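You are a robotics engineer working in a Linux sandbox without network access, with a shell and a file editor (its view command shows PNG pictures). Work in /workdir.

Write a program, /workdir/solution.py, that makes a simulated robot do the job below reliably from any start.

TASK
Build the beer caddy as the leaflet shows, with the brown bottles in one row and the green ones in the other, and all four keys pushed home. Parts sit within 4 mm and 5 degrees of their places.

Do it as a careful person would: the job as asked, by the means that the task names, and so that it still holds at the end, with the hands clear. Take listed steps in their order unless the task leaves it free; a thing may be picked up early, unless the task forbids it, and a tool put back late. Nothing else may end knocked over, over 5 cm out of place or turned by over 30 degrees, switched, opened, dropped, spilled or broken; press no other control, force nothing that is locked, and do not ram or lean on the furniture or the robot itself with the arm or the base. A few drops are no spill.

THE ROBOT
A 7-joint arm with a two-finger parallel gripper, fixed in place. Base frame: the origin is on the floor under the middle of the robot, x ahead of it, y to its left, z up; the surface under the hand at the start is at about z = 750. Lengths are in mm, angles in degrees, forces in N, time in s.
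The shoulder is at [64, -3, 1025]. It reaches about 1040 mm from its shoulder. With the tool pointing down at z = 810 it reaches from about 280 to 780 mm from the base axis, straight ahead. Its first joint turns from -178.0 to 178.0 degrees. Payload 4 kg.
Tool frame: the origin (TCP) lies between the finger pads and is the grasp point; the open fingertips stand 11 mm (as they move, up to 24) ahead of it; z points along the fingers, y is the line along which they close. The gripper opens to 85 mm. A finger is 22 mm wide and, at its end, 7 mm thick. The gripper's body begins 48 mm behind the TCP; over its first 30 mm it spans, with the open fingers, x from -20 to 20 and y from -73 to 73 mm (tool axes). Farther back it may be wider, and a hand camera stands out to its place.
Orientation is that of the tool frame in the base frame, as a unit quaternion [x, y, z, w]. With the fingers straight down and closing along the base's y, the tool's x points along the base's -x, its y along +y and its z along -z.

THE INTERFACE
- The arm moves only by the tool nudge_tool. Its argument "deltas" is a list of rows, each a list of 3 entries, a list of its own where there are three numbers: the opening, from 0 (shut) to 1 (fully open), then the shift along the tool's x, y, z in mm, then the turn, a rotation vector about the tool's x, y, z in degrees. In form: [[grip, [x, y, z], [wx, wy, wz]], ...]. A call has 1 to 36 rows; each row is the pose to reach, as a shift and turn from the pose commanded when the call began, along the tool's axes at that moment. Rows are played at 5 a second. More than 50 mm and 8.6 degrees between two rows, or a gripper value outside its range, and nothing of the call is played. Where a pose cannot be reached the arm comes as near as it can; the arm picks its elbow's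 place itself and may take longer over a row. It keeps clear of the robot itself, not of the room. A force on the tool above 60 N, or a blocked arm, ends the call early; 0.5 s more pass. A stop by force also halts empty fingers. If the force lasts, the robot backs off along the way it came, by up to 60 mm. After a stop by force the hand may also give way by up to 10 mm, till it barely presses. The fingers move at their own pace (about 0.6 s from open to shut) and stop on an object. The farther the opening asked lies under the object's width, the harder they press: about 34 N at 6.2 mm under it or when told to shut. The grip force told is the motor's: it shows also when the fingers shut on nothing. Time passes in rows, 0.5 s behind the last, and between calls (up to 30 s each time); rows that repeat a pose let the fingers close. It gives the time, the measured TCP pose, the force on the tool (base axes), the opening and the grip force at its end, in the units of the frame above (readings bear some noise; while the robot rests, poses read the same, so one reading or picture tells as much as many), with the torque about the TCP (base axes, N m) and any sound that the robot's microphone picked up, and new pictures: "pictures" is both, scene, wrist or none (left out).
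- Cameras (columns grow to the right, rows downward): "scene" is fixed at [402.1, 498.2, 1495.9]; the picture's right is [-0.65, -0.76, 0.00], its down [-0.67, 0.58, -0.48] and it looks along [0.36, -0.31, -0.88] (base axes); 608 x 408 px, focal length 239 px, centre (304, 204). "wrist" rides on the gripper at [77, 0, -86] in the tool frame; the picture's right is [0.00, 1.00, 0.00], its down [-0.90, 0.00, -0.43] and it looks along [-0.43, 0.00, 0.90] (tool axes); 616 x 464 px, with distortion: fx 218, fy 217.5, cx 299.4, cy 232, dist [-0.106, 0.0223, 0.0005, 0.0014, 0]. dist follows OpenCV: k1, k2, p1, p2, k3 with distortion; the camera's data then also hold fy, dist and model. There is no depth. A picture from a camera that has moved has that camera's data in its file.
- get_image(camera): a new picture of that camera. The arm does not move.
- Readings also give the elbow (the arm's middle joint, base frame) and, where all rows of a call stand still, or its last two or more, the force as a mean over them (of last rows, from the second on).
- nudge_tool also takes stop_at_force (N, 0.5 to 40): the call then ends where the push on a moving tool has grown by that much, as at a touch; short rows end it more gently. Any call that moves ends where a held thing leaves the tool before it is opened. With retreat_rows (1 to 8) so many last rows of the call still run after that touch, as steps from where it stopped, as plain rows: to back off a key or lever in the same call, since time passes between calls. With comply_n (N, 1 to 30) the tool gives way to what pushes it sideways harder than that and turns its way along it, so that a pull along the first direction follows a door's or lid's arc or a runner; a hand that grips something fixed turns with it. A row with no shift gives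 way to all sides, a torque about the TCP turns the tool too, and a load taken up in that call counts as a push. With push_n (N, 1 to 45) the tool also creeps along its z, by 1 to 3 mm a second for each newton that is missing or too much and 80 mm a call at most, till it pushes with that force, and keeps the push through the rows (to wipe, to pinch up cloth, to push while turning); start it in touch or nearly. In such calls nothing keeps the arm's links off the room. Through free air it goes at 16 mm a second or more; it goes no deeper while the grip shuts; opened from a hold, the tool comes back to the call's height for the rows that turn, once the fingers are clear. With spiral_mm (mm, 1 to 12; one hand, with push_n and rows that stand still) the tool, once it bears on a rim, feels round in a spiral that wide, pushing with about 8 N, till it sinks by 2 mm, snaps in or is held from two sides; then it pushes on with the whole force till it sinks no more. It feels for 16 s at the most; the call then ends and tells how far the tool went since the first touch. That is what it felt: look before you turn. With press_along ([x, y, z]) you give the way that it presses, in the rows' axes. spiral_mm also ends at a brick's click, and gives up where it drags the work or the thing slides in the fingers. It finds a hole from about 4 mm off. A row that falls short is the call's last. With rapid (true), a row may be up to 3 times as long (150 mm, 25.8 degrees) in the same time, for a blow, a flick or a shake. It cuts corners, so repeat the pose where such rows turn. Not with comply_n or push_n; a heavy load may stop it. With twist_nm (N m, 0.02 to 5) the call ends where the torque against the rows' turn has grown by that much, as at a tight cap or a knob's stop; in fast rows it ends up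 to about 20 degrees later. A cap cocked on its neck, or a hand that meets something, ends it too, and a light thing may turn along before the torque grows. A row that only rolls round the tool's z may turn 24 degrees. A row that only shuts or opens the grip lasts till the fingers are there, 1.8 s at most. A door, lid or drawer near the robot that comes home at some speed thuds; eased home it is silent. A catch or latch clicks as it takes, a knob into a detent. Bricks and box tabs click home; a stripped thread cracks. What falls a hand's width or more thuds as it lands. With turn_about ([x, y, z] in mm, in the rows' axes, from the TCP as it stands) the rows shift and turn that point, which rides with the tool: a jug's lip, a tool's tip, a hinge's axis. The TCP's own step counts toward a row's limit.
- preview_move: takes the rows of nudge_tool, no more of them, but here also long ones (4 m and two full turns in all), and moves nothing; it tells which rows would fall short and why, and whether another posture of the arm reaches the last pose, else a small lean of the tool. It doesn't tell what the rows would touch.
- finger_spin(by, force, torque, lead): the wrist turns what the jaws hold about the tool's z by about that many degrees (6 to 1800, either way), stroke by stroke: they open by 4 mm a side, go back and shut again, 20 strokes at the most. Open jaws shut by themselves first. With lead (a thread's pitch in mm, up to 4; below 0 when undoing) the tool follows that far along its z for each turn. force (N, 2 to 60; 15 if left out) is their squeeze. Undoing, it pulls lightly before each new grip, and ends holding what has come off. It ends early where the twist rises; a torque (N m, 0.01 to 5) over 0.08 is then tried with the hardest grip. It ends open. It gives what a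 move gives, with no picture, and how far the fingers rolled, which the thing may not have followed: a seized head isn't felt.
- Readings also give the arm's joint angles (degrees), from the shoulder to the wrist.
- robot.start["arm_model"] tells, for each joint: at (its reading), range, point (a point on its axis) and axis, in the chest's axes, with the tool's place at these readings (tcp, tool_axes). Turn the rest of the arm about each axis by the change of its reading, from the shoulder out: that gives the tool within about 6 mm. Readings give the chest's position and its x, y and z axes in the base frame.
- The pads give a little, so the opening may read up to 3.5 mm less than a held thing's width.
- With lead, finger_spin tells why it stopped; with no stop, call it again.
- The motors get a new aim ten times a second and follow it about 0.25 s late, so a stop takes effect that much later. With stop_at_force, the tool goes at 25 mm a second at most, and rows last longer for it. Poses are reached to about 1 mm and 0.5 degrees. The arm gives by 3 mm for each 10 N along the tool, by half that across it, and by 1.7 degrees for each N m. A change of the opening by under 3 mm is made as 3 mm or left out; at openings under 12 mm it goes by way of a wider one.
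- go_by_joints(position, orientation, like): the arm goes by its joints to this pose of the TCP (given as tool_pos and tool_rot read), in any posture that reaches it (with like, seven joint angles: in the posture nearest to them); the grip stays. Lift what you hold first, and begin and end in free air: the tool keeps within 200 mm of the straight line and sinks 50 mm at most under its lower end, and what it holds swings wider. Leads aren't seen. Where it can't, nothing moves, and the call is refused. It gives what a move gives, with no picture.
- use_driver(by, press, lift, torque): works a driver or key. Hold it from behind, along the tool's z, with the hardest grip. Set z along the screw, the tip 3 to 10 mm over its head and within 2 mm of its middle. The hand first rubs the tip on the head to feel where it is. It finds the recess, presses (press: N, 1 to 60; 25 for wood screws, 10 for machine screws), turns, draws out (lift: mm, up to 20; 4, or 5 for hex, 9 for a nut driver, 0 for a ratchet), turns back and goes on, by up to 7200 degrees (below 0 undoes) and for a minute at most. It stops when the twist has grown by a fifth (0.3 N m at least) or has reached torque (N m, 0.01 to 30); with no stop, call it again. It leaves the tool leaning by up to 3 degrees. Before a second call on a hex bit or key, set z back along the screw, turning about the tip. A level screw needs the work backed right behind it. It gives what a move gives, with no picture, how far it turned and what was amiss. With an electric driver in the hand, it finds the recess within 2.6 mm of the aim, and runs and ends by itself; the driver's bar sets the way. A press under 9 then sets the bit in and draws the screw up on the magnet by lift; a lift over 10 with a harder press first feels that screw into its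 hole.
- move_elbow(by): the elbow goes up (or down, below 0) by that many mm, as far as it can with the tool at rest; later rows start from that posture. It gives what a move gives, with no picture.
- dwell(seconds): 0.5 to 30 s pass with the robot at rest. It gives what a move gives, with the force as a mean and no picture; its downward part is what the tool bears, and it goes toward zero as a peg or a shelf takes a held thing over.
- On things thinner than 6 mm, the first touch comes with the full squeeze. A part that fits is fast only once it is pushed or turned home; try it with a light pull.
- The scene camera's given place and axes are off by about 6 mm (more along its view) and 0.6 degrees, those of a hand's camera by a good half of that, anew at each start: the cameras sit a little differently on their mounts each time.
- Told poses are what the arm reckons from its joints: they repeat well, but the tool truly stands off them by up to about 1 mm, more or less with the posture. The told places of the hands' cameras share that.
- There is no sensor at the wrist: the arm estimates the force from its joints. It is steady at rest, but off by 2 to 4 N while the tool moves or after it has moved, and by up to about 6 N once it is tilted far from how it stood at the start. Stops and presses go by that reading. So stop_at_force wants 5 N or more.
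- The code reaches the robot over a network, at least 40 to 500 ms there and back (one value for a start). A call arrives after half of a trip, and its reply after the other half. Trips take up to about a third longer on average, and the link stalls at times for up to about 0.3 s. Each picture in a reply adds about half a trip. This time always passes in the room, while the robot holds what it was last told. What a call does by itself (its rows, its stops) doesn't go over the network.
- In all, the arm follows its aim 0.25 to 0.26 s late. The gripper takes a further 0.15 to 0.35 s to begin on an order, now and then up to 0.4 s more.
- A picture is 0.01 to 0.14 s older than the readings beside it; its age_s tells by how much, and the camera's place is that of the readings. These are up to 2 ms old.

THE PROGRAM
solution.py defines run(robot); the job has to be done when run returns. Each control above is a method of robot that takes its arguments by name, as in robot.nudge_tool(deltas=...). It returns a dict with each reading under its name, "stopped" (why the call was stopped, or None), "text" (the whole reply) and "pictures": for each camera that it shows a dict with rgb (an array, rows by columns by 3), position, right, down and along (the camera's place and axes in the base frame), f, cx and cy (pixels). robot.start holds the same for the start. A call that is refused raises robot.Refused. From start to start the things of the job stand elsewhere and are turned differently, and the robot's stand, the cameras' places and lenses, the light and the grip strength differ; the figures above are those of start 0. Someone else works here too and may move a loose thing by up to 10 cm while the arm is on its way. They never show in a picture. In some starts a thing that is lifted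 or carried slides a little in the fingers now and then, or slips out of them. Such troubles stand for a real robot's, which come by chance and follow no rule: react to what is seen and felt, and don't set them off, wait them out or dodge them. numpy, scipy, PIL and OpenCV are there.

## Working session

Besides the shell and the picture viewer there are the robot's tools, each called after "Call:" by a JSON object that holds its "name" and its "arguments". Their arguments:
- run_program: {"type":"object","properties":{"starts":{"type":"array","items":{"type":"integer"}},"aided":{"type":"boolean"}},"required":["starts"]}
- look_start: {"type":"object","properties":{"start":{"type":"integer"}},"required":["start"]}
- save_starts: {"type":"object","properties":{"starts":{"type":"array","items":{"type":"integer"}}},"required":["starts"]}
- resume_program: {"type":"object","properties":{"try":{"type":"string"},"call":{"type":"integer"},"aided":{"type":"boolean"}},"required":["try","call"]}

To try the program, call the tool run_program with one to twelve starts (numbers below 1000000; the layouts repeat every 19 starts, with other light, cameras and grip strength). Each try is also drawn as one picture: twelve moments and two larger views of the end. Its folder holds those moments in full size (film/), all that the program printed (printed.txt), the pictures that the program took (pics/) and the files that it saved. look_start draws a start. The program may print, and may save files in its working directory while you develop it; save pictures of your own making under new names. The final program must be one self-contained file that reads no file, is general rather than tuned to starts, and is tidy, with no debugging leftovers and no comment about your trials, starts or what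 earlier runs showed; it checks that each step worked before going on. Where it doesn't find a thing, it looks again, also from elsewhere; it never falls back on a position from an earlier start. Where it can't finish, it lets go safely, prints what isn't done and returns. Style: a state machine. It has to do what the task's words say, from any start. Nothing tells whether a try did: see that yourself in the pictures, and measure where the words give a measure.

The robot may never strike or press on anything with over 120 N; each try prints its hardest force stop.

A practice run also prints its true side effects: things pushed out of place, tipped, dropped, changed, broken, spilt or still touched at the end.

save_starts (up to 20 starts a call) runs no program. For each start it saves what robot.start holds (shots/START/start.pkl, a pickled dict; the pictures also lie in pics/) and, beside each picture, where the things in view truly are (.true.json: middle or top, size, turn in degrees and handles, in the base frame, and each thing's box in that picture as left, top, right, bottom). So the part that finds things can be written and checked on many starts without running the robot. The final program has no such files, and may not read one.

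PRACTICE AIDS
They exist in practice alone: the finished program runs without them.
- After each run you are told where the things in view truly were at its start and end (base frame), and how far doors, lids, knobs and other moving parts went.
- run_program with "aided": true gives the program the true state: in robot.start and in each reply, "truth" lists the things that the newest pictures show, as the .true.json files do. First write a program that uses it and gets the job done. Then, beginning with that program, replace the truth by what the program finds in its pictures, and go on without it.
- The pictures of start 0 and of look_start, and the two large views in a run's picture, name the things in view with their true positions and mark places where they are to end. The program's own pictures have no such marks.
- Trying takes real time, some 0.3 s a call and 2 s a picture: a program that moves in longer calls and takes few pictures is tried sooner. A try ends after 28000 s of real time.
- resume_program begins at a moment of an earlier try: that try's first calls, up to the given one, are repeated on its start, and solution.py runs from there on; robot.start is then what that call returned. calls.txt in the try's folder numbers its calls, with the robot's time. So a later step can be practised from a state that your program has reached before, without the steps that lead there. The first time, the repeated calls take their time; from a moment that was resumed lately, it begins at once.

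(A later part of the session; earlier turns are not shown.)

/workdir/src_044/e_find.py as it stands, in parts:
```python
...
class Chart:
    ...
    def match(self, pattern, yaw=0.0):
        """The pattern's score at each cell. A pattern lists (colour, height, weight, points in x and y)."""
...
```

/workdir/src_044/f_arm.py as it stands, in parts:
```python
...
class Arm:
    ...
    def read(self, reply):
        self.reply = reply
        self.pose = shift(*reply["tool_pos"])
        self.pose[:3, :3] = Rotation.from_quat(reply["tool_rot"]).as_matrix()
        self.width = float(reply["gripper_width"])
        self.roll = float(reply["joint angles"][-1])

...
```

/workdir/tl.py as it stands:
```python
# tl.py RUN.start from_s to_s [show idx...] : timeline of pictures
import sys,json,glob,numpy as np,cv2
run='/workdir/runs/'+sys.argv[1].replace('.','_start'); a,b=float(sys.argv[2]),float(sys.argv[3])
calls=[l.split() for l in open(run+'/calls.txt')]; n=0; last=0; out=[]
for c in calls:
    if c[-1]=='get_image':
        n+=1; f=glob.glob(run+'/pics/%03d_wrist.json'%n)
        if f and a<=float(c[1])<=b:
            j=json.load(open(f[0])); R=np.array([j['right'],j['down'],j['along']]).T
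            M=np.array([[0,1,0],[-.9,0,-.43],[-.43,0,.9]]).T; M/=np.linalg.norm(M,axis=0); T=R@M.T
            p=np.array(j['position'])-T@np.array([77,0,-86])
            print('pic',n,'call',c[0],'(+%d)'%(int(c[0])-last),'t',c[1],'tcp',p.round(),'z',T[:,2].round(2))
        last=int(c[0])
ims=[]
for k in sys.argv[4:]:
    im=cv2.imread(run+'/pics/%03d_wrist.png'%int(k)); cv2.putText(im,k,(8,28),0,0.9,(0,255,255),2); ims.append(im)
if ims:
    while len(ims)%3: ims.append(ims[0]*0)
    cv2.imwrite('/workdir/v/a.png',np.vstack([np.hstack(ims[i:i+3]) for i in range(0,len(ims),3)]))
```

View /workdir/v/a.png

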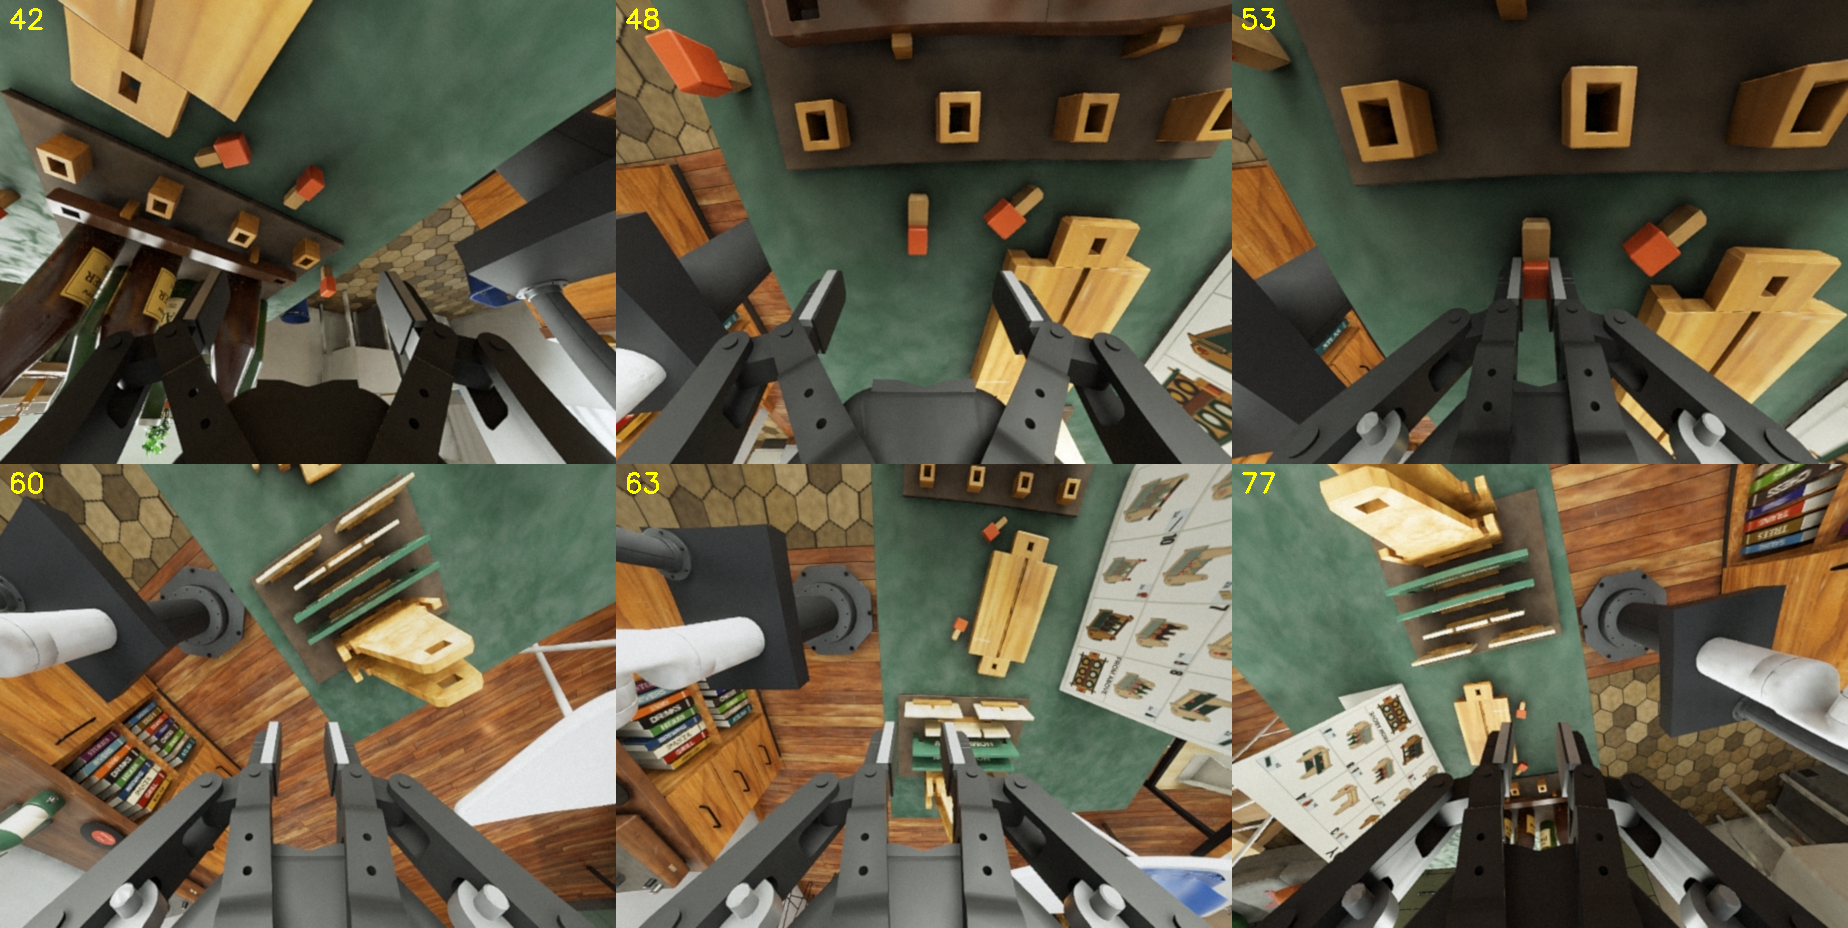

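```bash
cd /workdir && python3 - <<'E'
s=open('tl.py').read()
s=s.replace("n+=1; f=glob.glob(run+'/pics/%03d_wrist.json'%n)","k+=1; n=ids[k] if k<len(ids) else -1; f=glob.glob(run+'/pics/%03d_wrist.json'%n)")
s=s.replace("for c in calls:","import os\nids=sorted(int(os.path.basename(f).split('_')[0]) for f in glob.glob(run+'/pics/*_wrist.json')); k=0\nfor c in calls:")
open('tl.py','w').write(s)
E
python3 tl.py 044.113 100 700; ls runs/044_start113/pics/*_wrist.png | wc -l
```

```text
pic 42 call 32 (+3) t 111.8 tcp [527. 178. 871.] z [-0.21  0.36 -0.91]
pic 44 call 34 (+2) t 116.5 tcp [527. 213. 871.] z [-0.21 -0.36 -0.91]
pic 48 call 37 (+3) t 122.4 tcp [515. 181. 827.] z [-0.  0. -1.]
pic 53 call 41 (+4) t 128.2 tcp [515. 181. 777.] z [-0.  0. -1.]
pic 60 call 47 (+6) t 145.9 tcp [ 430. -281. 1129.] z [ 0. -0. -1.]
pic 63 call 49 (+2) t 148.8 tcp [ 451.   -0. 1130.] z [-0.  0. -1.]
pic 65 call 51 (+2) t 151.8 tcp [ 431.  329. 1130.] z [-0.  0. -1.]
pic 67 call 53 (+2) t 153.9 tcp [ 431.  469. 1110.] z [-0. -0. -1.]
pic 70 call 55 (+2) t 157.4 tcp [ 541.  329. 1080.] z [ 0.  0. -1.]
pic 72 call 57 (+2) t 160.4 tcp [ 601.   60. 1080.] z [ 0.  0. -1.]
pic 74 call 59 (+2) t 163.6 tcp [ 471.  179. 1130.] z [-0. -0. -1.]
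pic 77 call 61 (+2) t 166.9 tcp [ 471. -150. 1130.] z [-0. -0. -1.]
pic 81 call 64 (+3) t 206.2 tcp [527.  -5. 867.] z [ 0.21  0.36 -0.91]
pic 86 call 68 (+4) t 214.4 tcp [555.  23. 867.] z [-0.37 -0.21 -0.91]
pic 89 call 71 (+3) t 219.7 tcp [538.  12. 825.] z [ 0. -0. -1.]
pic 94 call 75 (+4) t 225.8 tcp [537.  13. 775.] z [ 0. -0. -1.]
pic 99 call 79 (+4) t 238.8 tcp [ 682. -101.  819.] z [ 0. -0. -1.]
pic 101 call 81 (+2) t 241.6 tcp [ 682. -102.  799.] z [ 0.01  0.   -1.  ]
pic 103 call 83 (+2) t 243.3 tcp [ 682. -103.  798.] z [ 0.01  0.   -1.  ]
pic 105 call 85 (+2) t 245.0 tcp [ 682. -103.  798.] z [ 0.   -0.01 -1.  ]
pic 107 call 87 (+2) t 246.7 tcp [ 682. -103.  797.] z [ 0.   -0.01 -1.  ]
pic 120 call 98 (+11) t 274.2 tcp [609. 186. 867.] z [-0.37  0.21 -0.9 ]
pic 122 call 100 (+2) t 278.0 tcp [582. 179. 867.] z [ 0.21  0.37 -0.91]
pic 127 call 104 (+4) t 287.5 tcp [583. 189. 827.] z [-0.  0. -1.]
pic 131 call 108 (+4) t 293.0 tcp [582. 187. 776.] z [ 0. -0. -1.]
pic 142 call 117 (+9) t 326.0 tcp [ 437. -179. 1131.] z [-0. -0. -1.]
pic 144 call 119 (+2) t 329.3 tcp [ 414.  194. 1130.] z [-0. -0. -1.]
pic 146 call 121 (+2) t 333.6 tcp [ 556.   -2. 1080.] z [-0. -0. -1.]
pic 148 call 123 (+2) t 336.7 tcp [ 540.  330. 1080.] z [-0.  0. -1.]
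pic 150 call 125 (+2) t 340.2 tcp [ 431.  470. 1110.] z [-0.  0. -1.]
pic 152 call 127 (+2) t 341.8 tcp [ 449.  395. 1131.] z [ 0.  0. -1.]
pic 155 call 129 (+2) t 345.3 tcp [ 435.  -45. 1130.] z [ 0. -0. -1.]
pic 157 call 131 (+2) t 348.4 tcp [ 432. -225. 1130.] z [ 0.  0. -1.]
pic 162 call 135 (+4) t 393.6 tcp [684. -70. 829.] z [-0. -0. -1.]
pic 166 call 139 (+4) t 399.4 tcp [685. -70. 779.] z [-0. -0. -1.]
pic 170 call 142 (+3) t 410.0 tcp [496. -68. 783.] z [ 0. -0. -1.]
pic 179 call 151 (+9) t 425.3 tcp [ 563. -338. 1063.] z [ 0. -0. -1.]
pic 183 call 155 (+4) t 431.2 tcp [ 563. -338. 1012.] z [-0. -0. -1.]
pic 187 call 158 (+3) t 438.6 tcp [ 500.   92. 1135.] z [ 0.01 -0.01 -1.  ]
pic 189 call 160 (+2) t 446.4 tcp [ 495.  206. 1071.] z [ 0.01  0.   -1.  ]
pic 191 call 162 (+2) t 450.0 tcp [ 496.  198. 1021.] z [ 0. -0. -1.]
pic 199 call 169 (+7) t 459.7 tcp [ 495.  176. 1008.] z [ 0.  0. -1.]
pic 201 call 171 (+2) t 461.8 tcp [ 495.  168. 1009.] z [ 0.  0. -1.]
pic 203 call 173 (+2) t 464.2 tcp [ 495.  160. 1009.] z [ 0.  0. -1.]
pic 205 call 175 (+2) t 466.3 tcp [ 496.  152. 1009.] z [ 0.  0. -1.]
pic 207 call 177 (+2) t 468.4 tcp [ 496.  147. 1009.] z [ 0.  0. -1.]
pic 210 call 180 (+3) t 473.6 tcp [ 496.  147. 1059.] z [ 0.  0. -1.]
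pic 213 call 183 (+3) t 481.8 tcp [ 551. -381. 1061.] z [ 0.21 -0.01 -0.98]
pic 218 call 187 (+4) t 487.1 tcp [ 560. -382. 1012.] z [ 0.21 -0.01 -0.98]
pic 221 call 190 (+3) t 493.0 tcp [ 516. -225. 1137.] z [ 0.29 -0.03 -0.96]
pic 223 call 192 (+2) t 501.4 tcp [ 495. -111. 1090.] z [ 0.2   0.   -0.98]
pic 225 call 194 (+2) t 505.1 tcp [ 495. -103. 1040.] z [ 0.2   0.   -0.98]
pic 233 call 201 (+7) t 514.8 tcp [ 496.  -80. 1027.] z [ 0.2  -0.01 -0.98]
pic 235 call 203 (+2) t 517.5 tcp [ 496.  -72. 1027.] z [ 0.2  -0.   -0.98]
pic 237 call 205 (+2) t 519.7 tcp [ 495.  -64. 1027.] z [ 0.2  -0.   -0.98]
pic 239 call 207 (+2) t 522.3 tcp [ 495.  -56. 1027.] z [ 0.2  -0.01 -0.98]
pic 241 call 209 (+2) t 524.6 tcp [ 495.  -51. 1027.] z [ 0.2  -0.01 -0.98]
pic 244 call 212 (+3) t 529.8 tcp [ 485.  -50. 1076.] z [ 0.2  -0.01 -0.98]
pic 248 call 215 (+3) t 537.6 tcp [ 465. -103. 1040.] z [ 0.21  0.37 -0.91]
pic 250 call 217 (+2) t 541.0 tcp [ 524. -103. 1040.] z [-0.21  0.37 -0.9 ]
pic 255 call 222 (+5) t 554.2 tcp [ 494.  -57. 1004.] z [ 0.21 -0.   -0.98]
pic 257 call 224 (+2) t 556.0 tcp [ 493.  -51. 1004.] z [ 0.21 -0.01 -0.98]
pic 260 call 227 (+3) t 561.1 tcp [ 483.  -50. 1053.] z [ 0.21 -0.   -0.98]
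pic 264 call 230 (+3) t 569.7 tcp [ 465. -103. 1041.] z [ 0.21  0.36 -0.91]
pic 266 call 232 (+2) t 572.9 tcp [ 523. -104. 1040.] z [-0.21  0.36 -0.91]
pic 269 call 235 (+3) t 588.2 tcp [380. 308. 880.] z [ 0. -0. -1.]
pic 275 call 240 (+5) t 598.6 tcp [391. 319. 882.] z [ 0.36 -0.21 -0.91]
pic 278 call 243 (+3) t 604.2 tcp [371. 301. 846.] z [ 0.42  0.07 -0.91]
pic 282 call 247 (+4) t 609.5 tcp [392. 305. 801.] z [ 0.42  0.07 -0.91]
pic 286 call 251 (+4) t 624.5 tcp [496. 200. 860.] z [ 0.   -0.42 -0.91]
pic 288 call 253 (+2) t 627.4 tcp [495. 182. 835.] z [-0.   -0.42 -0.91]
pic 298 call 262 (+9) t 641.0 tcp [495. 201. 850.] z [-0.01 -0.42 -0.91]
pic 302 call 266 (+4) t 660.5 tcp [ 419. -468.  869.] z [-0. -0. -1.]
pic 305 call 268 (+2) t 665.2 tcp [ 438. -450.  871.] z [ 0.21 -0.37 -0.9 ]
pic 309 call 272 (+4) t 683.4 tcp [ 431. -412.  816.] z [ 0.19 -0.62 -0.77]
pic 313 call 276 (+4) t 689.2 tcp [ 440. -441.  778.] z [ 0.19 -0.62 -0.77]
300
```

```bash
cd /workdir && python3 tl.py 044.113 1440 1800 | head -50
```

```text
pic 634 call 583 (+11) t 1452.5 tcp [ 451.   26. 1008.] z [ 0.2   0.35 -0.91]
pic 637 call 586 (+3) t 1461.2 tcp [461. 463. 993.] z [-0.05  0.2  -0.98]
pic 641 call 590 (+4) t 1467.2 tcp [458. 473. 944.] z [-0.05  0.2  -0.98]
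pic 646 call 595 (+5) t 1481.4 tcp [ 538.   78. 1176.] z [ 0.05  0.2  -0.98]
pic 648 call 597 (+2) t 1488.8 tcp [ 527.  111. 1060.] z [ 0.05  0.2  -0.98]
pic 659 call 608 (+11) t 1509.1 tcp [ 525.  102. 1011.] z [ 0.05  0.19 -0.98]
pic 664 call 612 (+4) t 1523.8 tcp [563. 466. 993.] z [ 0.2   0.05 -0.98]
pic 668 call 616 (+4) t 1529.6 tcp [574. 469. 944.] z [ 0.2   0.05 -0.98]
pic 672 call 620 (+4) t 1539.9 tcp [ 516.   55. 1234.] z [ 0.16 -0.2  -0.97]
pic 674 call 622 (+2) t 1544.1 tcp [ 538.   16. 1192.] z [ 0.07 -0.24 -0.97]
pic 676 call 624 (+2) t 1551.4 tcp [ 528.  -17. 1077.] z [ 0.06 -0.23 -0.97]
pic 687 call 635 (+11) t 1571.7 tcp [ 525.   -4. 1027.] z [ 0.07 -0.24 -0.97]
pic 691 call 639 (+4) t 1585.9 tcp [656. 458. 988.] z [ 0.2   0.35 -0.92]
pic 695 call 643 (+4) t 1591.7 tcp [665. 476. 943.] z [ 0.2   0.35 -0.91]
pic 700 call 647 (+4) t 1601.1 tcp [ 536.   46. 1241.] z [ 0.29  0.29 -0.91]
pic 702 call 649 (+2) t 1605.4 tcp [ 537.   46. 1175.] z [ 0.29  0.29 -0.91]
pic 704 call 651 (+2) t 1611.9 tcp [ 526.   46. 1060.] z [ 0.29  0.29 -0.91]
pic 715 call 662 (+11) t 1632.5 tcp [ 512.   29. 1007.] z [ 0.29  0.28 -0.91]
pic 720 call 667 (+5) t 1655.4 tcp [543. 319. 840.] z [ 0.31 -0.02 -0.95]
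pic 724 call 671 (+4) t 1661.2 tcp [558. 318. 792.] z [ 0.31 -0.02 -0.95]
pic 729 call 676 (+5) t 1676.1 tcp [ 499. -265. 1076.] z [-0.    0.31 -0.95]
pic 731 call 678 (+2) t 1680.3 tcp [ 498. -265. 1011.] z [-0.    0.31 -0.95]
pic 733 call 680 (+2) t 1682.9 tcp [ 497. -240. 1011.] z [-0.    0.31 -0.95]
pic 741 call 687 (+7) t 1701.6 tcp [ 498. -101. 1058.] z [-0.    0.31 -0.95]
pic 744 call 690 (+3) t 1711.4 tcp [ 497.   13. 1062.] z [-0.01  0.   -1.  ]
pic 748 call 694 (+4) t 1716.7 tcp [ 496.   12. 1012.] z [-0. -0. -1.]
pic 751 call 697 (+3) t 1721.4 tcp [ 495.   66. 1012.] z [-0. -0. -1.]
pic 758 call 704 (+7) t 1735.1 tcp [ 495.  117. 1062.] z [ 0.  0. -1.]
pic 761 call 707 (+3) t 1750.4 tcp [772. 362. 882.] z [ 0.42  0.   -0.91]
pic 763 call 709 (+2) t 1752.0 tcp [772. 362. 882.] z [ 0.42  0.   -0.91]
pic 767 call 713 (+4) t 1771.0 tcp [766. 350. 844.] z [ 0.39  0.16 -0.91]
pic 772 call 717 (+4) t 1776.5 tcp [785. 358. 798.] z [ 0.39  0.17 -0.91]
pic 777 call 722 (+5) t 1792.4 tcp [486. 470. 851.] z [-0.3   0.3  -0.91]
pic 779 call 724 (+2) t 1795.1 tcp [486. 470. 824.] z [-0.29  0.3  -0.91]
```

```bash
cd /workdir && cat > sv.py <<'E'
# list surveys / troubles: pictures taken high (z>1075, pointing down) in runs of >=6
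import sys,subprocess,re
for s in sys.argv[1:]:
    L=subprocess.run(['python3','tl.py',s,'0','9999'],capture_output=True,text=True).stdout.splitlines()
    P=[]
    for l in L:
        m=re.match(r'pic (\d+) call (\d+) \(\+(\d+)\) t (\S+) tcp \[(.*?)\] z \[(.*?)\]',l); P.append((int(m[1]),int(m[2]),float(m[4]),[float(x) for x in m[5].split()],[float(x) for x in m[6].split()]))
    hi=[min(abs(p[3][2]-z) for z in (1130,1110,1080))<2.5 and p[4][2]<-0.995 for p in P]; i=0; print('==',s)
    while i<len(P):
        if all(hi[i:i+7]) and i+7<len(P):
            print(' survey at call',P[i][1],'t',P[i][2],'before:',[(p[0],p[1],p[3]) for p in P[max(0,i-3):i]]); i+=8
        else: i+=1
E
python3 sv.py 044.110 044.113 044.116 044.118 044.119 044.120 044.121 | cut -c1-220
```

```text
== 044.110
 survey at call 4 t 6.8 before: [(1, 1, [482.0, -237.0, 1072.0])]
 survey at call 149 t 418.5 before: [(162, 132, [374.0, 265.0, 885.0]), (164, 134, [374.0, 265.0, 869.0]), (166, 136, [374.0, 265.0, 843.0])]
 survey at call 198 t 597.6 before: [(217, 181, [374.0, 265.0, 884.0]), (219, 183, [374.0, 265.0, 869.0]), (221, 185, [374.0, 265.0, 843.0])]
== 044.113
 survey at call 4 t 9.4 before: [(1, 1, [453.0, 177.0, 1039.0])]
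 survey at call 47 t 145.9 before: [(44, 34, [527.0, 213.0, 871.0]), (48, 37, [515.0, 181.0, 827.0]), (53, 41, [515.0, 181.0, 777.0])]
 survey at call 117 t 326.0 before: [(122, 100, [582.0, 179.0, 867.0]), (127, 104, [583.0, 189.0, 827.0]), (131, 108, [582.0, 187.0, 776.0])]
 survey at call 282 t 705.5 before: [(305, 268, [438.0, -450.0, 871.0]), (309, 272, [431.0, -412.0, 816.0]), (313, 276, [440.0, -441.0, 778.0])]
 survey at call 759 t 1870.8 before: [(798, 743, [486.0, 470.0, 807.0]), (803, 748, [497.0, -98.0, 1086.0]), (805, 750, [497.0, -79.0, 1061.0])]
 survey at call 776 t 1899.9 before: [(826, 770, [430.0, 469.0, 1110.0]), (828, 772, [431.0, 329.0, 1130.0]), (830, 774, [451.0, -1.0, 1129.0])]
 survey at call 793 t 1954.5 before: [(843, 787, [531.0, 353.0, 1080.0]), (845, 789, [619.0, 125.0, 1080.0]), (847, 791, [455.0, 135.0, 1130.0])]
 survey at call 810 t 2008.5 before: [(861, 804, [431.0, 470.0, 1109.0]), (863, 806, [494.0, 300.0, 1130.0]), (865, 808, [478.0, -30.0, 1129.0])]
 survey at call 827 t 2064.6 before: [(878, 821, [531.0, 369.0, 1080.0]), (880, 823, [582.0, 125.0, 1080.0]), (882, 825, [426.0, 195.0, 1130.0])]
 survey at call 844 t 2119.3 before: [(896, 838, [431.0, 470.0, 1109.0]), (898, 840, [479.0, 314.0, 1130.0]), (900, 842, [475.0, -62.0, 1129.0])]
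 survey at call 861 t 2175.7 before: [(913, 855, [472.0, 396.0, 1080.0]), (915, 857, [640.0, -4.0, 1079.0]), (917, 859, [519.0, 170.0, 1130.0])]
 survey at call 878 t 2229.7 before: [(931, 872, [396.0, 462.0, 1109.0]), (933, 874, [438.0, 399.0, 1130.0]), (935, 876, [469.0, 68.0, 1129.0])]
 survey at call 895 t 2286.0 before: [(948, 889, [497.0, 286.0, 1080.0]), (950, 891, [590.0, 25.0, 1080.0]), (952, 893, [485.0, 201.0, 1130.0])]
 survey at call 927 t 2413.1 before: [(979, 919, [241.0, -500.0, 866.0]), (982, 922, [224.0, -470.0, 866.0]), (984, 924, [223.0, -490.0, 867.0])]
 survey at call 944 t 2468.2 before: [(997, 937, [491.0, 280.0, 1130.0]), (999, 939, [400.0, 56.0, 1130.0]), (1001, 941, [480.0, -308.0, 1129.0])]
== 044.116
 survey at call 4 t 10.5 before: [(1, 1, [449.0, 201.0, 1035.0])]
 survey at call 659 t 1789.6 before: [(699, 641, [582.0, 116.0, 871.0]), (703, 645, [589.0, 50.0, 802.0]), (707, 649, [573.0, 89.0, 775.0])]
== 044.118
 survey at call 5 t 13.8 before: [(1, 1, [459.0, -29.0, 1035.0])]
 survey at call 458 t 1050.9 before: [(493, 443, [544.0, 283.0, 1184.0]), (496, 446, [573.0, 310.0, 1018.0]), (499, 449, [574.0, 309.0, 1022.0])]
== 044.119
 survey at call 5 t 10.7 before: [(1, 1, [460.0, -11.0, 1119.0])]
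 survey at call 264 t 597.4 before: [(288, 250, [444.0, -62.0, 886.0]), (293, 254, [595.0, -261.0, 871.0]), (297, 258, [594.0, -260.0, 821.0])]
== 044.120
 survey at call 1 t 0.1 before: []
 survey at call 579 t 1339.4 before: [(620, 565, [438.0, 267.0, 890.0]), (623, 568, [421.0, 252.0, 856.0]), (627, 572, [422.0, 252.0, 806.0])]
== 044.121
 survey at call 4 t 7.7 before: [(1, 1, [460.0, 14.0, 1092.0])]
 survey at call 60 t 175.6 before: [(53, 41, [430.0, 498.0, 980.0]), (55, 43, [429.0, 497.0, 954.0]), (68, 53, [705.0, -4.0, 829.0])]
 survey at call 244 t 624.1 before: [(265, 230, [663.0, 15.0, 882.0]), (270, 234, [679.0, 60.0, 847.0]), (274, 238, [680.0, 41.0, 801.0])]
 survey at call 277 t 738.9 before: [(305, 267, [588.0, 139.0, 987.0]), (308, 270, [511.0, 186.0, 968.0]), (313, 274, [588.0, 158.0, 840.0])]
 survey at call 321 t 908.2 before: [(346, 305, [623.0, 121.0, 789.0]), (351, 309, [681.0, 31.0, 834.0]), (353, 311, [681.0, 31.0, 808.0])]
 survey at call 532 t 1471.7 before: [(567, 516, [502.0, -275.0, 1031.0]), (569, 518, [543.0, -294.0, 894.0]), (571, 520, [543.0, -294.0, 869.0])]
 survey at call 983 t 2674.4 before: [(1031, 969, [477.0, 374.0, 889.0]), (1034, 972, [451.0, 380.0, 857.0]), (1038, 976, [452.0, 379.0, 807.0])]
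```

```bash
cd /workdir && sed -n '/^def route/,$p' src/g_plan.py; python3 tl.py 044.110 250 760 | cut -c1-90; python3 tl.py 044.118 960 1060; sed -n 440,458p runs/044_start118/calls.txt | tr '\n' ';'
```

```text
def route(start, roll, goal, space, opening, load=None, table=None):
    """Rows from one tool pose to another that keep the hand, and the points of its load, clear of everything.
    They come in two stages: a brisk one, and the last one down among the things. High ways are preferred; but given
    the table, the load is kept low and off its edge, so that it would not fall far."""
    def clearance(T, enough, least):
        enough = space.hand_clearance([T], opening, enough, least)
        return enough if load is None or enough < least else space.clearance(carry(T, load), enough)

    def lowest(T):
        return carry(T, hand_points(opening) if load is None else load)[:, 2].min()

    def risk(T):
        height = lowest(T) - TABLE
        if table is None:
            return 6 * ramp(height, 295, 50)
        near_edge = ramp(table.distance(T[None, :3, 3])[0], -100, -10)
        return 6 * ramp(height, 125, 50) + 8 * ramp(height, 150, 330) + 14 * near_edge

    bulky = load is not None and float(np.ptp(load, axis=0).max()) > 100
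    efforts = [(22, 60, bulky)] if table is None else [(24, 200, True)]
    if bulky:
        efforts = [(40, 50, True)] * (table is None) + efforts + [(14, 120, True)]
    for effort in efforts + [(14, 120, False), (7, 200, False)]:
        rows = roadmap_route(start, roll, goal, clearance, risk, *effort)
        if rows:
            heights = np.array([lowest(T) for T in [start] + rows])
            brisk = heights > min(TABLE + (290 if bulky else 215), heights.max() - 10)
            if table is not None:
                brisk = [True] + [norm((T - goal)[:3, 3]) > 110 for T in rows]
            last = np.flatnonzero(brisk)[-1]
            return rows[:last], rows[last:]
    return None
pic 124 call 100 (+7) t 256.8 tcp [ 445.  187. 1005.] z [-0.  0. -1.]
pic 126 call 102 (+2) t 259.2 tcp [ 446.  179. 1005.] z [-0.  0. -1.]
pic 128 call 104 (+2) t 261.4 tcp [ 447.  171. 1005.] z [-0.  0. -1.]
pic 130 call 106 (+2) t 264.1 tcp [ 448.  164. 1005.] z [-0.    0.01 -1.  ]
pic 132 call 108 (+2) t 266.5 tcp [ 448.  158. 1005.] z [-0.    0.01 -1.  ]
pic 136 call 111 (+3) t 271.6 tcp [ 448.  158. 1055.] z [-0.  0. -1.]
pic 141 call 115 (+4) t 288.7 tcp [370. 268. 890.] z [ 0.36 -0.21 -0.91]
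pic 145 call 119 (+4) t 300.4 tcp [373. 266. 937.] z [ 0.  0. -1.]
pic 150 call 123 (+4) t 317.0 tcp [355. 274. 855.] z [ 0.37 -0.19 -0.91]
pic 155 call 127 (+4) t 322.5 tcp [374. 265. 809.] z [ 0.38 -0.19 -0.91]
pic 159 call 130 (+3) t 357.4 tcp [374. 265. 870.] z [ 0.38 -0.19 -0.91]
pic 162 call 132 (+2) t 389.3 tcp [374. 265. 885.] z [ 0.38 -0.19 -0.91]
pic 164 call 134 (+2) t 391.9 tcp [374. 265. 869.] z [ 0.38 -0.19 -0.91]
pic 166 call 136 (+2) t 394.6 tcp [374. 265. 843.] z [ 0.38 -0.19 -0.91]
pic 180 call 149 (+13) t 418.5 tcp [ 397. -308. 1130.] z [-0. -0. -1.]
pic 182 call 151 (+2) t 421.8 tcp [ 393.   15. 1130.] z [-0.  0. -1.]
pic 184 call 153 (+2) t 425.2 tcp [ 387.  268. 1129.] z [-0.   -0.01 -1.  ]
pic 186 call 155 (+2) t 427.8 tcp [ 431.  471. 1110.] z [-0. -0. -1.]
pic 188 call 157 (+2) t 431.2 tcp [ 531.  354. 1080.] z [-0.  0. -1.]
pic 191 call 159 (+2) t 433.9 tcp [ 619.  126. 1080.] z [ 0.  0. -1.]
pic 193 call 161 (+2) t 436.7 tcp [ 456.  136. 1130.] z [-0. -0. -1.]
pic 195 call 163 (+2) t 439.9 tcp [ 472.  -95. 1130.] z [-0. -0. -1.]
pic 199 call 166 (+3) t 478.1 tcp [374. 266. 937.] z [ 0. -0. -1.]
pic 203 call 170 (+4) t 491.9 tcp [371. 268. 890.] z [ 0.37 -0.21 -0.91]
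pic 205 call 172 (+2) t 495.8 tcp [354. 274. 855.] z [ 0.37 -0.19 -0.91]
pic 210 call 176 (+4) t 501.1 tcp [374. 265. 809.] z [ 0.38 -0.19 -0.91]
pic 214 call 179 (+3) t 536.0 tcp [374. 265. 870.] z [ 0.38 -0.19 -0.91]
pic 217 call 181 (+2) t 568.0 tcp [374. 265. 884.] z [ 0.38 -0.19 -0.91]
pic 219 call 183 (+2) t 570.5 tcp [374. 265. 869.] z [ 0.38 -0.19 -0.91]
pic 221 call 185 (+2) t 573.2 tcp [374. 265. 843.] z [ 0.38 -0.19 -0.91]
pic 234 call 198 (+13) t 597.6 tcp [ 492. -279. 1129.] z [ 0.  0. -1.]
pic 237 call 200 (+2) t 601.1 tcp [ 392.   15. 1129.] z [ 0. -0. -1.]
pic 239 call 202 (+2) t 604.1 tcp [ 473.  285. 1130.] z [-0. -0. -1.]
pic 241 call 204 (+2) t 606.5 tcp [ 431.  470. 1110.] z [ 0.  0. -1.]
pic 243 call 206 (+2) t 611.0 tcp [ 531.  371. 1080.] z [-0. -0. -1.]
pic 245 call 208 (+2) t 613.8 tcp [ 582.  126. 1079.] z [-0.  0. -1.]
pic 247 call 210 (+2) t 616.8 tcp [ 425.  196. 1130.] z [ 0.  0. -1.]
pic 249 call 212 (+2) t 619.9 tcp [ 532. -127. 1130.] z [-0.  0. -1.]
pic 253 call 215 (+3) t 660.0 tcp [620. 234. 880.] z [-0. -0. -1.]
pic 257 call 219 (+4) t 675.8 tcp [627. 230. 882.] z [ 0.36 -0.21 -0.91]
pic 263 call 224 (+5) t 697.4 tcp [623. 190. 846.] z [ 0.24  0.34 -0.91]
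pic 267 call 228 (+4) t 702.8 tcp [636. 208. 801.] z [ 0.24  0.34 -0.91]
pic 271 call 232 (+4) t 720.2 tcp [448. -94. 859.] z [ 0.    0.42 -0.91]
pic 273 call 234 (+2) t 723.2 tcp [447. -76. 835.] z [ 0.    0.42 -0.91]
pic 283 call 243 (+9) t 736.8 tcp [448. -93. 850.] z [-0.    0.42 -0.91]
pic 287 call 247 (+4) t 750.6 tcp [358. 258. 888.] z [ 0. -0. -1.]
pic 471 call 422 (+11) t 961.1 tcp [ 376. -107. 1011.] z [ 0.2   0.06 -0.98]
pic 476 call 427 (+5) t 974.6 tcp [ 445. -103. 1029.] z [-0.42  0.   -0.91]
pic 478 call 429 (+2) t 977.6 tcp [ 379. -116. 1039.] z [ 0.   -0.01 -1.  ]
pic 482 call 433 (+4) t 995.3 tcp [575. 303. 993.] z [-0.05  0.2  -0.98]
pic 487 call 437 (+4) t 1001.2 tcp [573. 315. 944.] z [-0.05  0.2  -0.98]
pic 490 call 440 (+3) t 1004.5 tcp [575. 314. 964.] z [-0.05  0.2  -0.98]
pic 493 call 443 (+3) t 1009.0 tcp [ 544.  283. 1184.] z [ 0.08  0.25 -0.97]
pic 496 call 446 (+3) t 1018.8 tcp [ 573.  310. 1018.] z [-0.02  0.22 -0.98]
pic 499 call 449 (+3) t 1021.5 tcp [ 574.  309. 1022.] z [-0.03  0.23 -0.97]
pic 508 call 458 (+9) t 1050.9 tcp [ 472. -238. 1130.] z [ 0. -0. -1.]
pic 510 call 460 (+2) t 1053.3 tcp [ 420.  -61. 1130.] z [ 0. -0. -1.]
pic 513 call 462 (+2) t 1056.2 tcp [ 417.  267. 1131.] z [-0.    0.01 -1.  ]
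pic 515 call 464 (+2) t 1059.0 tcp [ 430.  470. 1110.] z [-0.01 -0.   -1.  ]
440 1004.5 s get_image;441 1007.7 s nudge_tool;442 1008.9 s nudge_tool;443 1009.0 s get_image;444 1017.5 s nudge_tool;445 1018.7 s nudge_tool;446 1018.8 s get_image;447 1020.2 s nudge_tool;448 1021.4 s nudge_tool;449 1021.5 s get_image;450 1022.9 s nudge_tool;451 1024.1 s nudge_tool;452 1028.4 s nudge_tool;453 1029.6 s nudge_tool;454 1032.3 s nudge_tool;455 1035.7 s nudge_tool;456 1047.3 s go_by_joints;457 1050.8 s nudge_tool;458 1050.9 s get_image;
```

```bash
cd /workdir && cat so.py | head -30; for r in '031*' '033*' '036*' '038*'; do python3 so.py "$r" | cut -c1-150; done
```

```text
import glob,re,sys
for run in sorted(sum([glob.glob('/workdir/runs/'+a) for a in sys.argv[1:]],[])):
    try: txt=open(run+'/detail.txt').read()
    except: continue
    for m in re.finditer(r'#(\d+) rows (\d+) sf (\S+) p \[(.*?)\].*\n   #\d+ STOP stopped in row (\d+): the held thing left',txt):
        head=txt[:m.start()]; pl=re.findall(r'  plan (.*?):',head)[-1]; state=re.findall(r'\n([A-Z_]+)  call',head)[-1]
        rest=txt[m.end():]; e=re.search(r'\nPLAN|\nFINISH',rest); rest2=rest[:e.start()] if e else rest
        us=re.findall(r'UNEXPECTED ([a-z ]*) \[(.*?)\] yaw (\S+) tilt (\S+)',rest2); last={u[0]:u for u in us}
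        print(run[-11:].replace('_start','.').lstrip('/'),m.group(1),pl[:14],state,'row %s/%s'%(m.group(5),m.group(2)),[int(float(x)) for x in m.group(4).split()],'->',[(u[0][-7:],[int(float(x)) for x in u[1].split(',')],u[3]) for u in last.values()][:2])
031.73 306 put back the s CARRY row 6/16 [680, -64, 1033] -> []
031.73 689 set down the s CARRY row 7/12 [559, -221, 1068] -> [('divider', [539, -171, 777], '33')]
033.81 834 handle key CARRY row 6/12 [414, 226, 1120] -> [('dge key', [398, 288, 769], '90')]
036.86 131 end SEAT row 4/4 [523, -219, 1042] -> [('ddy end', [529, -144, 782], '90')]
036.86 331 side PICK row 7/7 [377, -378, 879] -> [('dy side', [431, -389, 798], '0')]
036.88 616 set down the k CARRY row 12/12 [503, 291, 1088] -> [('dge key', [499, 253, 769], '90')]
036.91 553 set down the k CARRY row 5/15 [311, -273, 1111] -> [('dge key', [356, -259, 769], '90')]
036.92 221 side CARRY row 5/10 [545, -312, 971] -> [('dy side', [566, -347, 811], '31')]
036.92 257 put back the s PICK row 7/7 [449, -378, 893] -> [('dy side', [547, -346, 807], '32'), ('dge key', [392, 171, 757], '90')]
036.93 184 floor key PICK row 6/7 [655, -8, 838] -> [('dge key', [656, -2, 757], '90')]
38.109 611 set down the k CARRY row 4/14 [377, -370, 1118] -> [('dge key', [255, -96, 7], '90')]
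```

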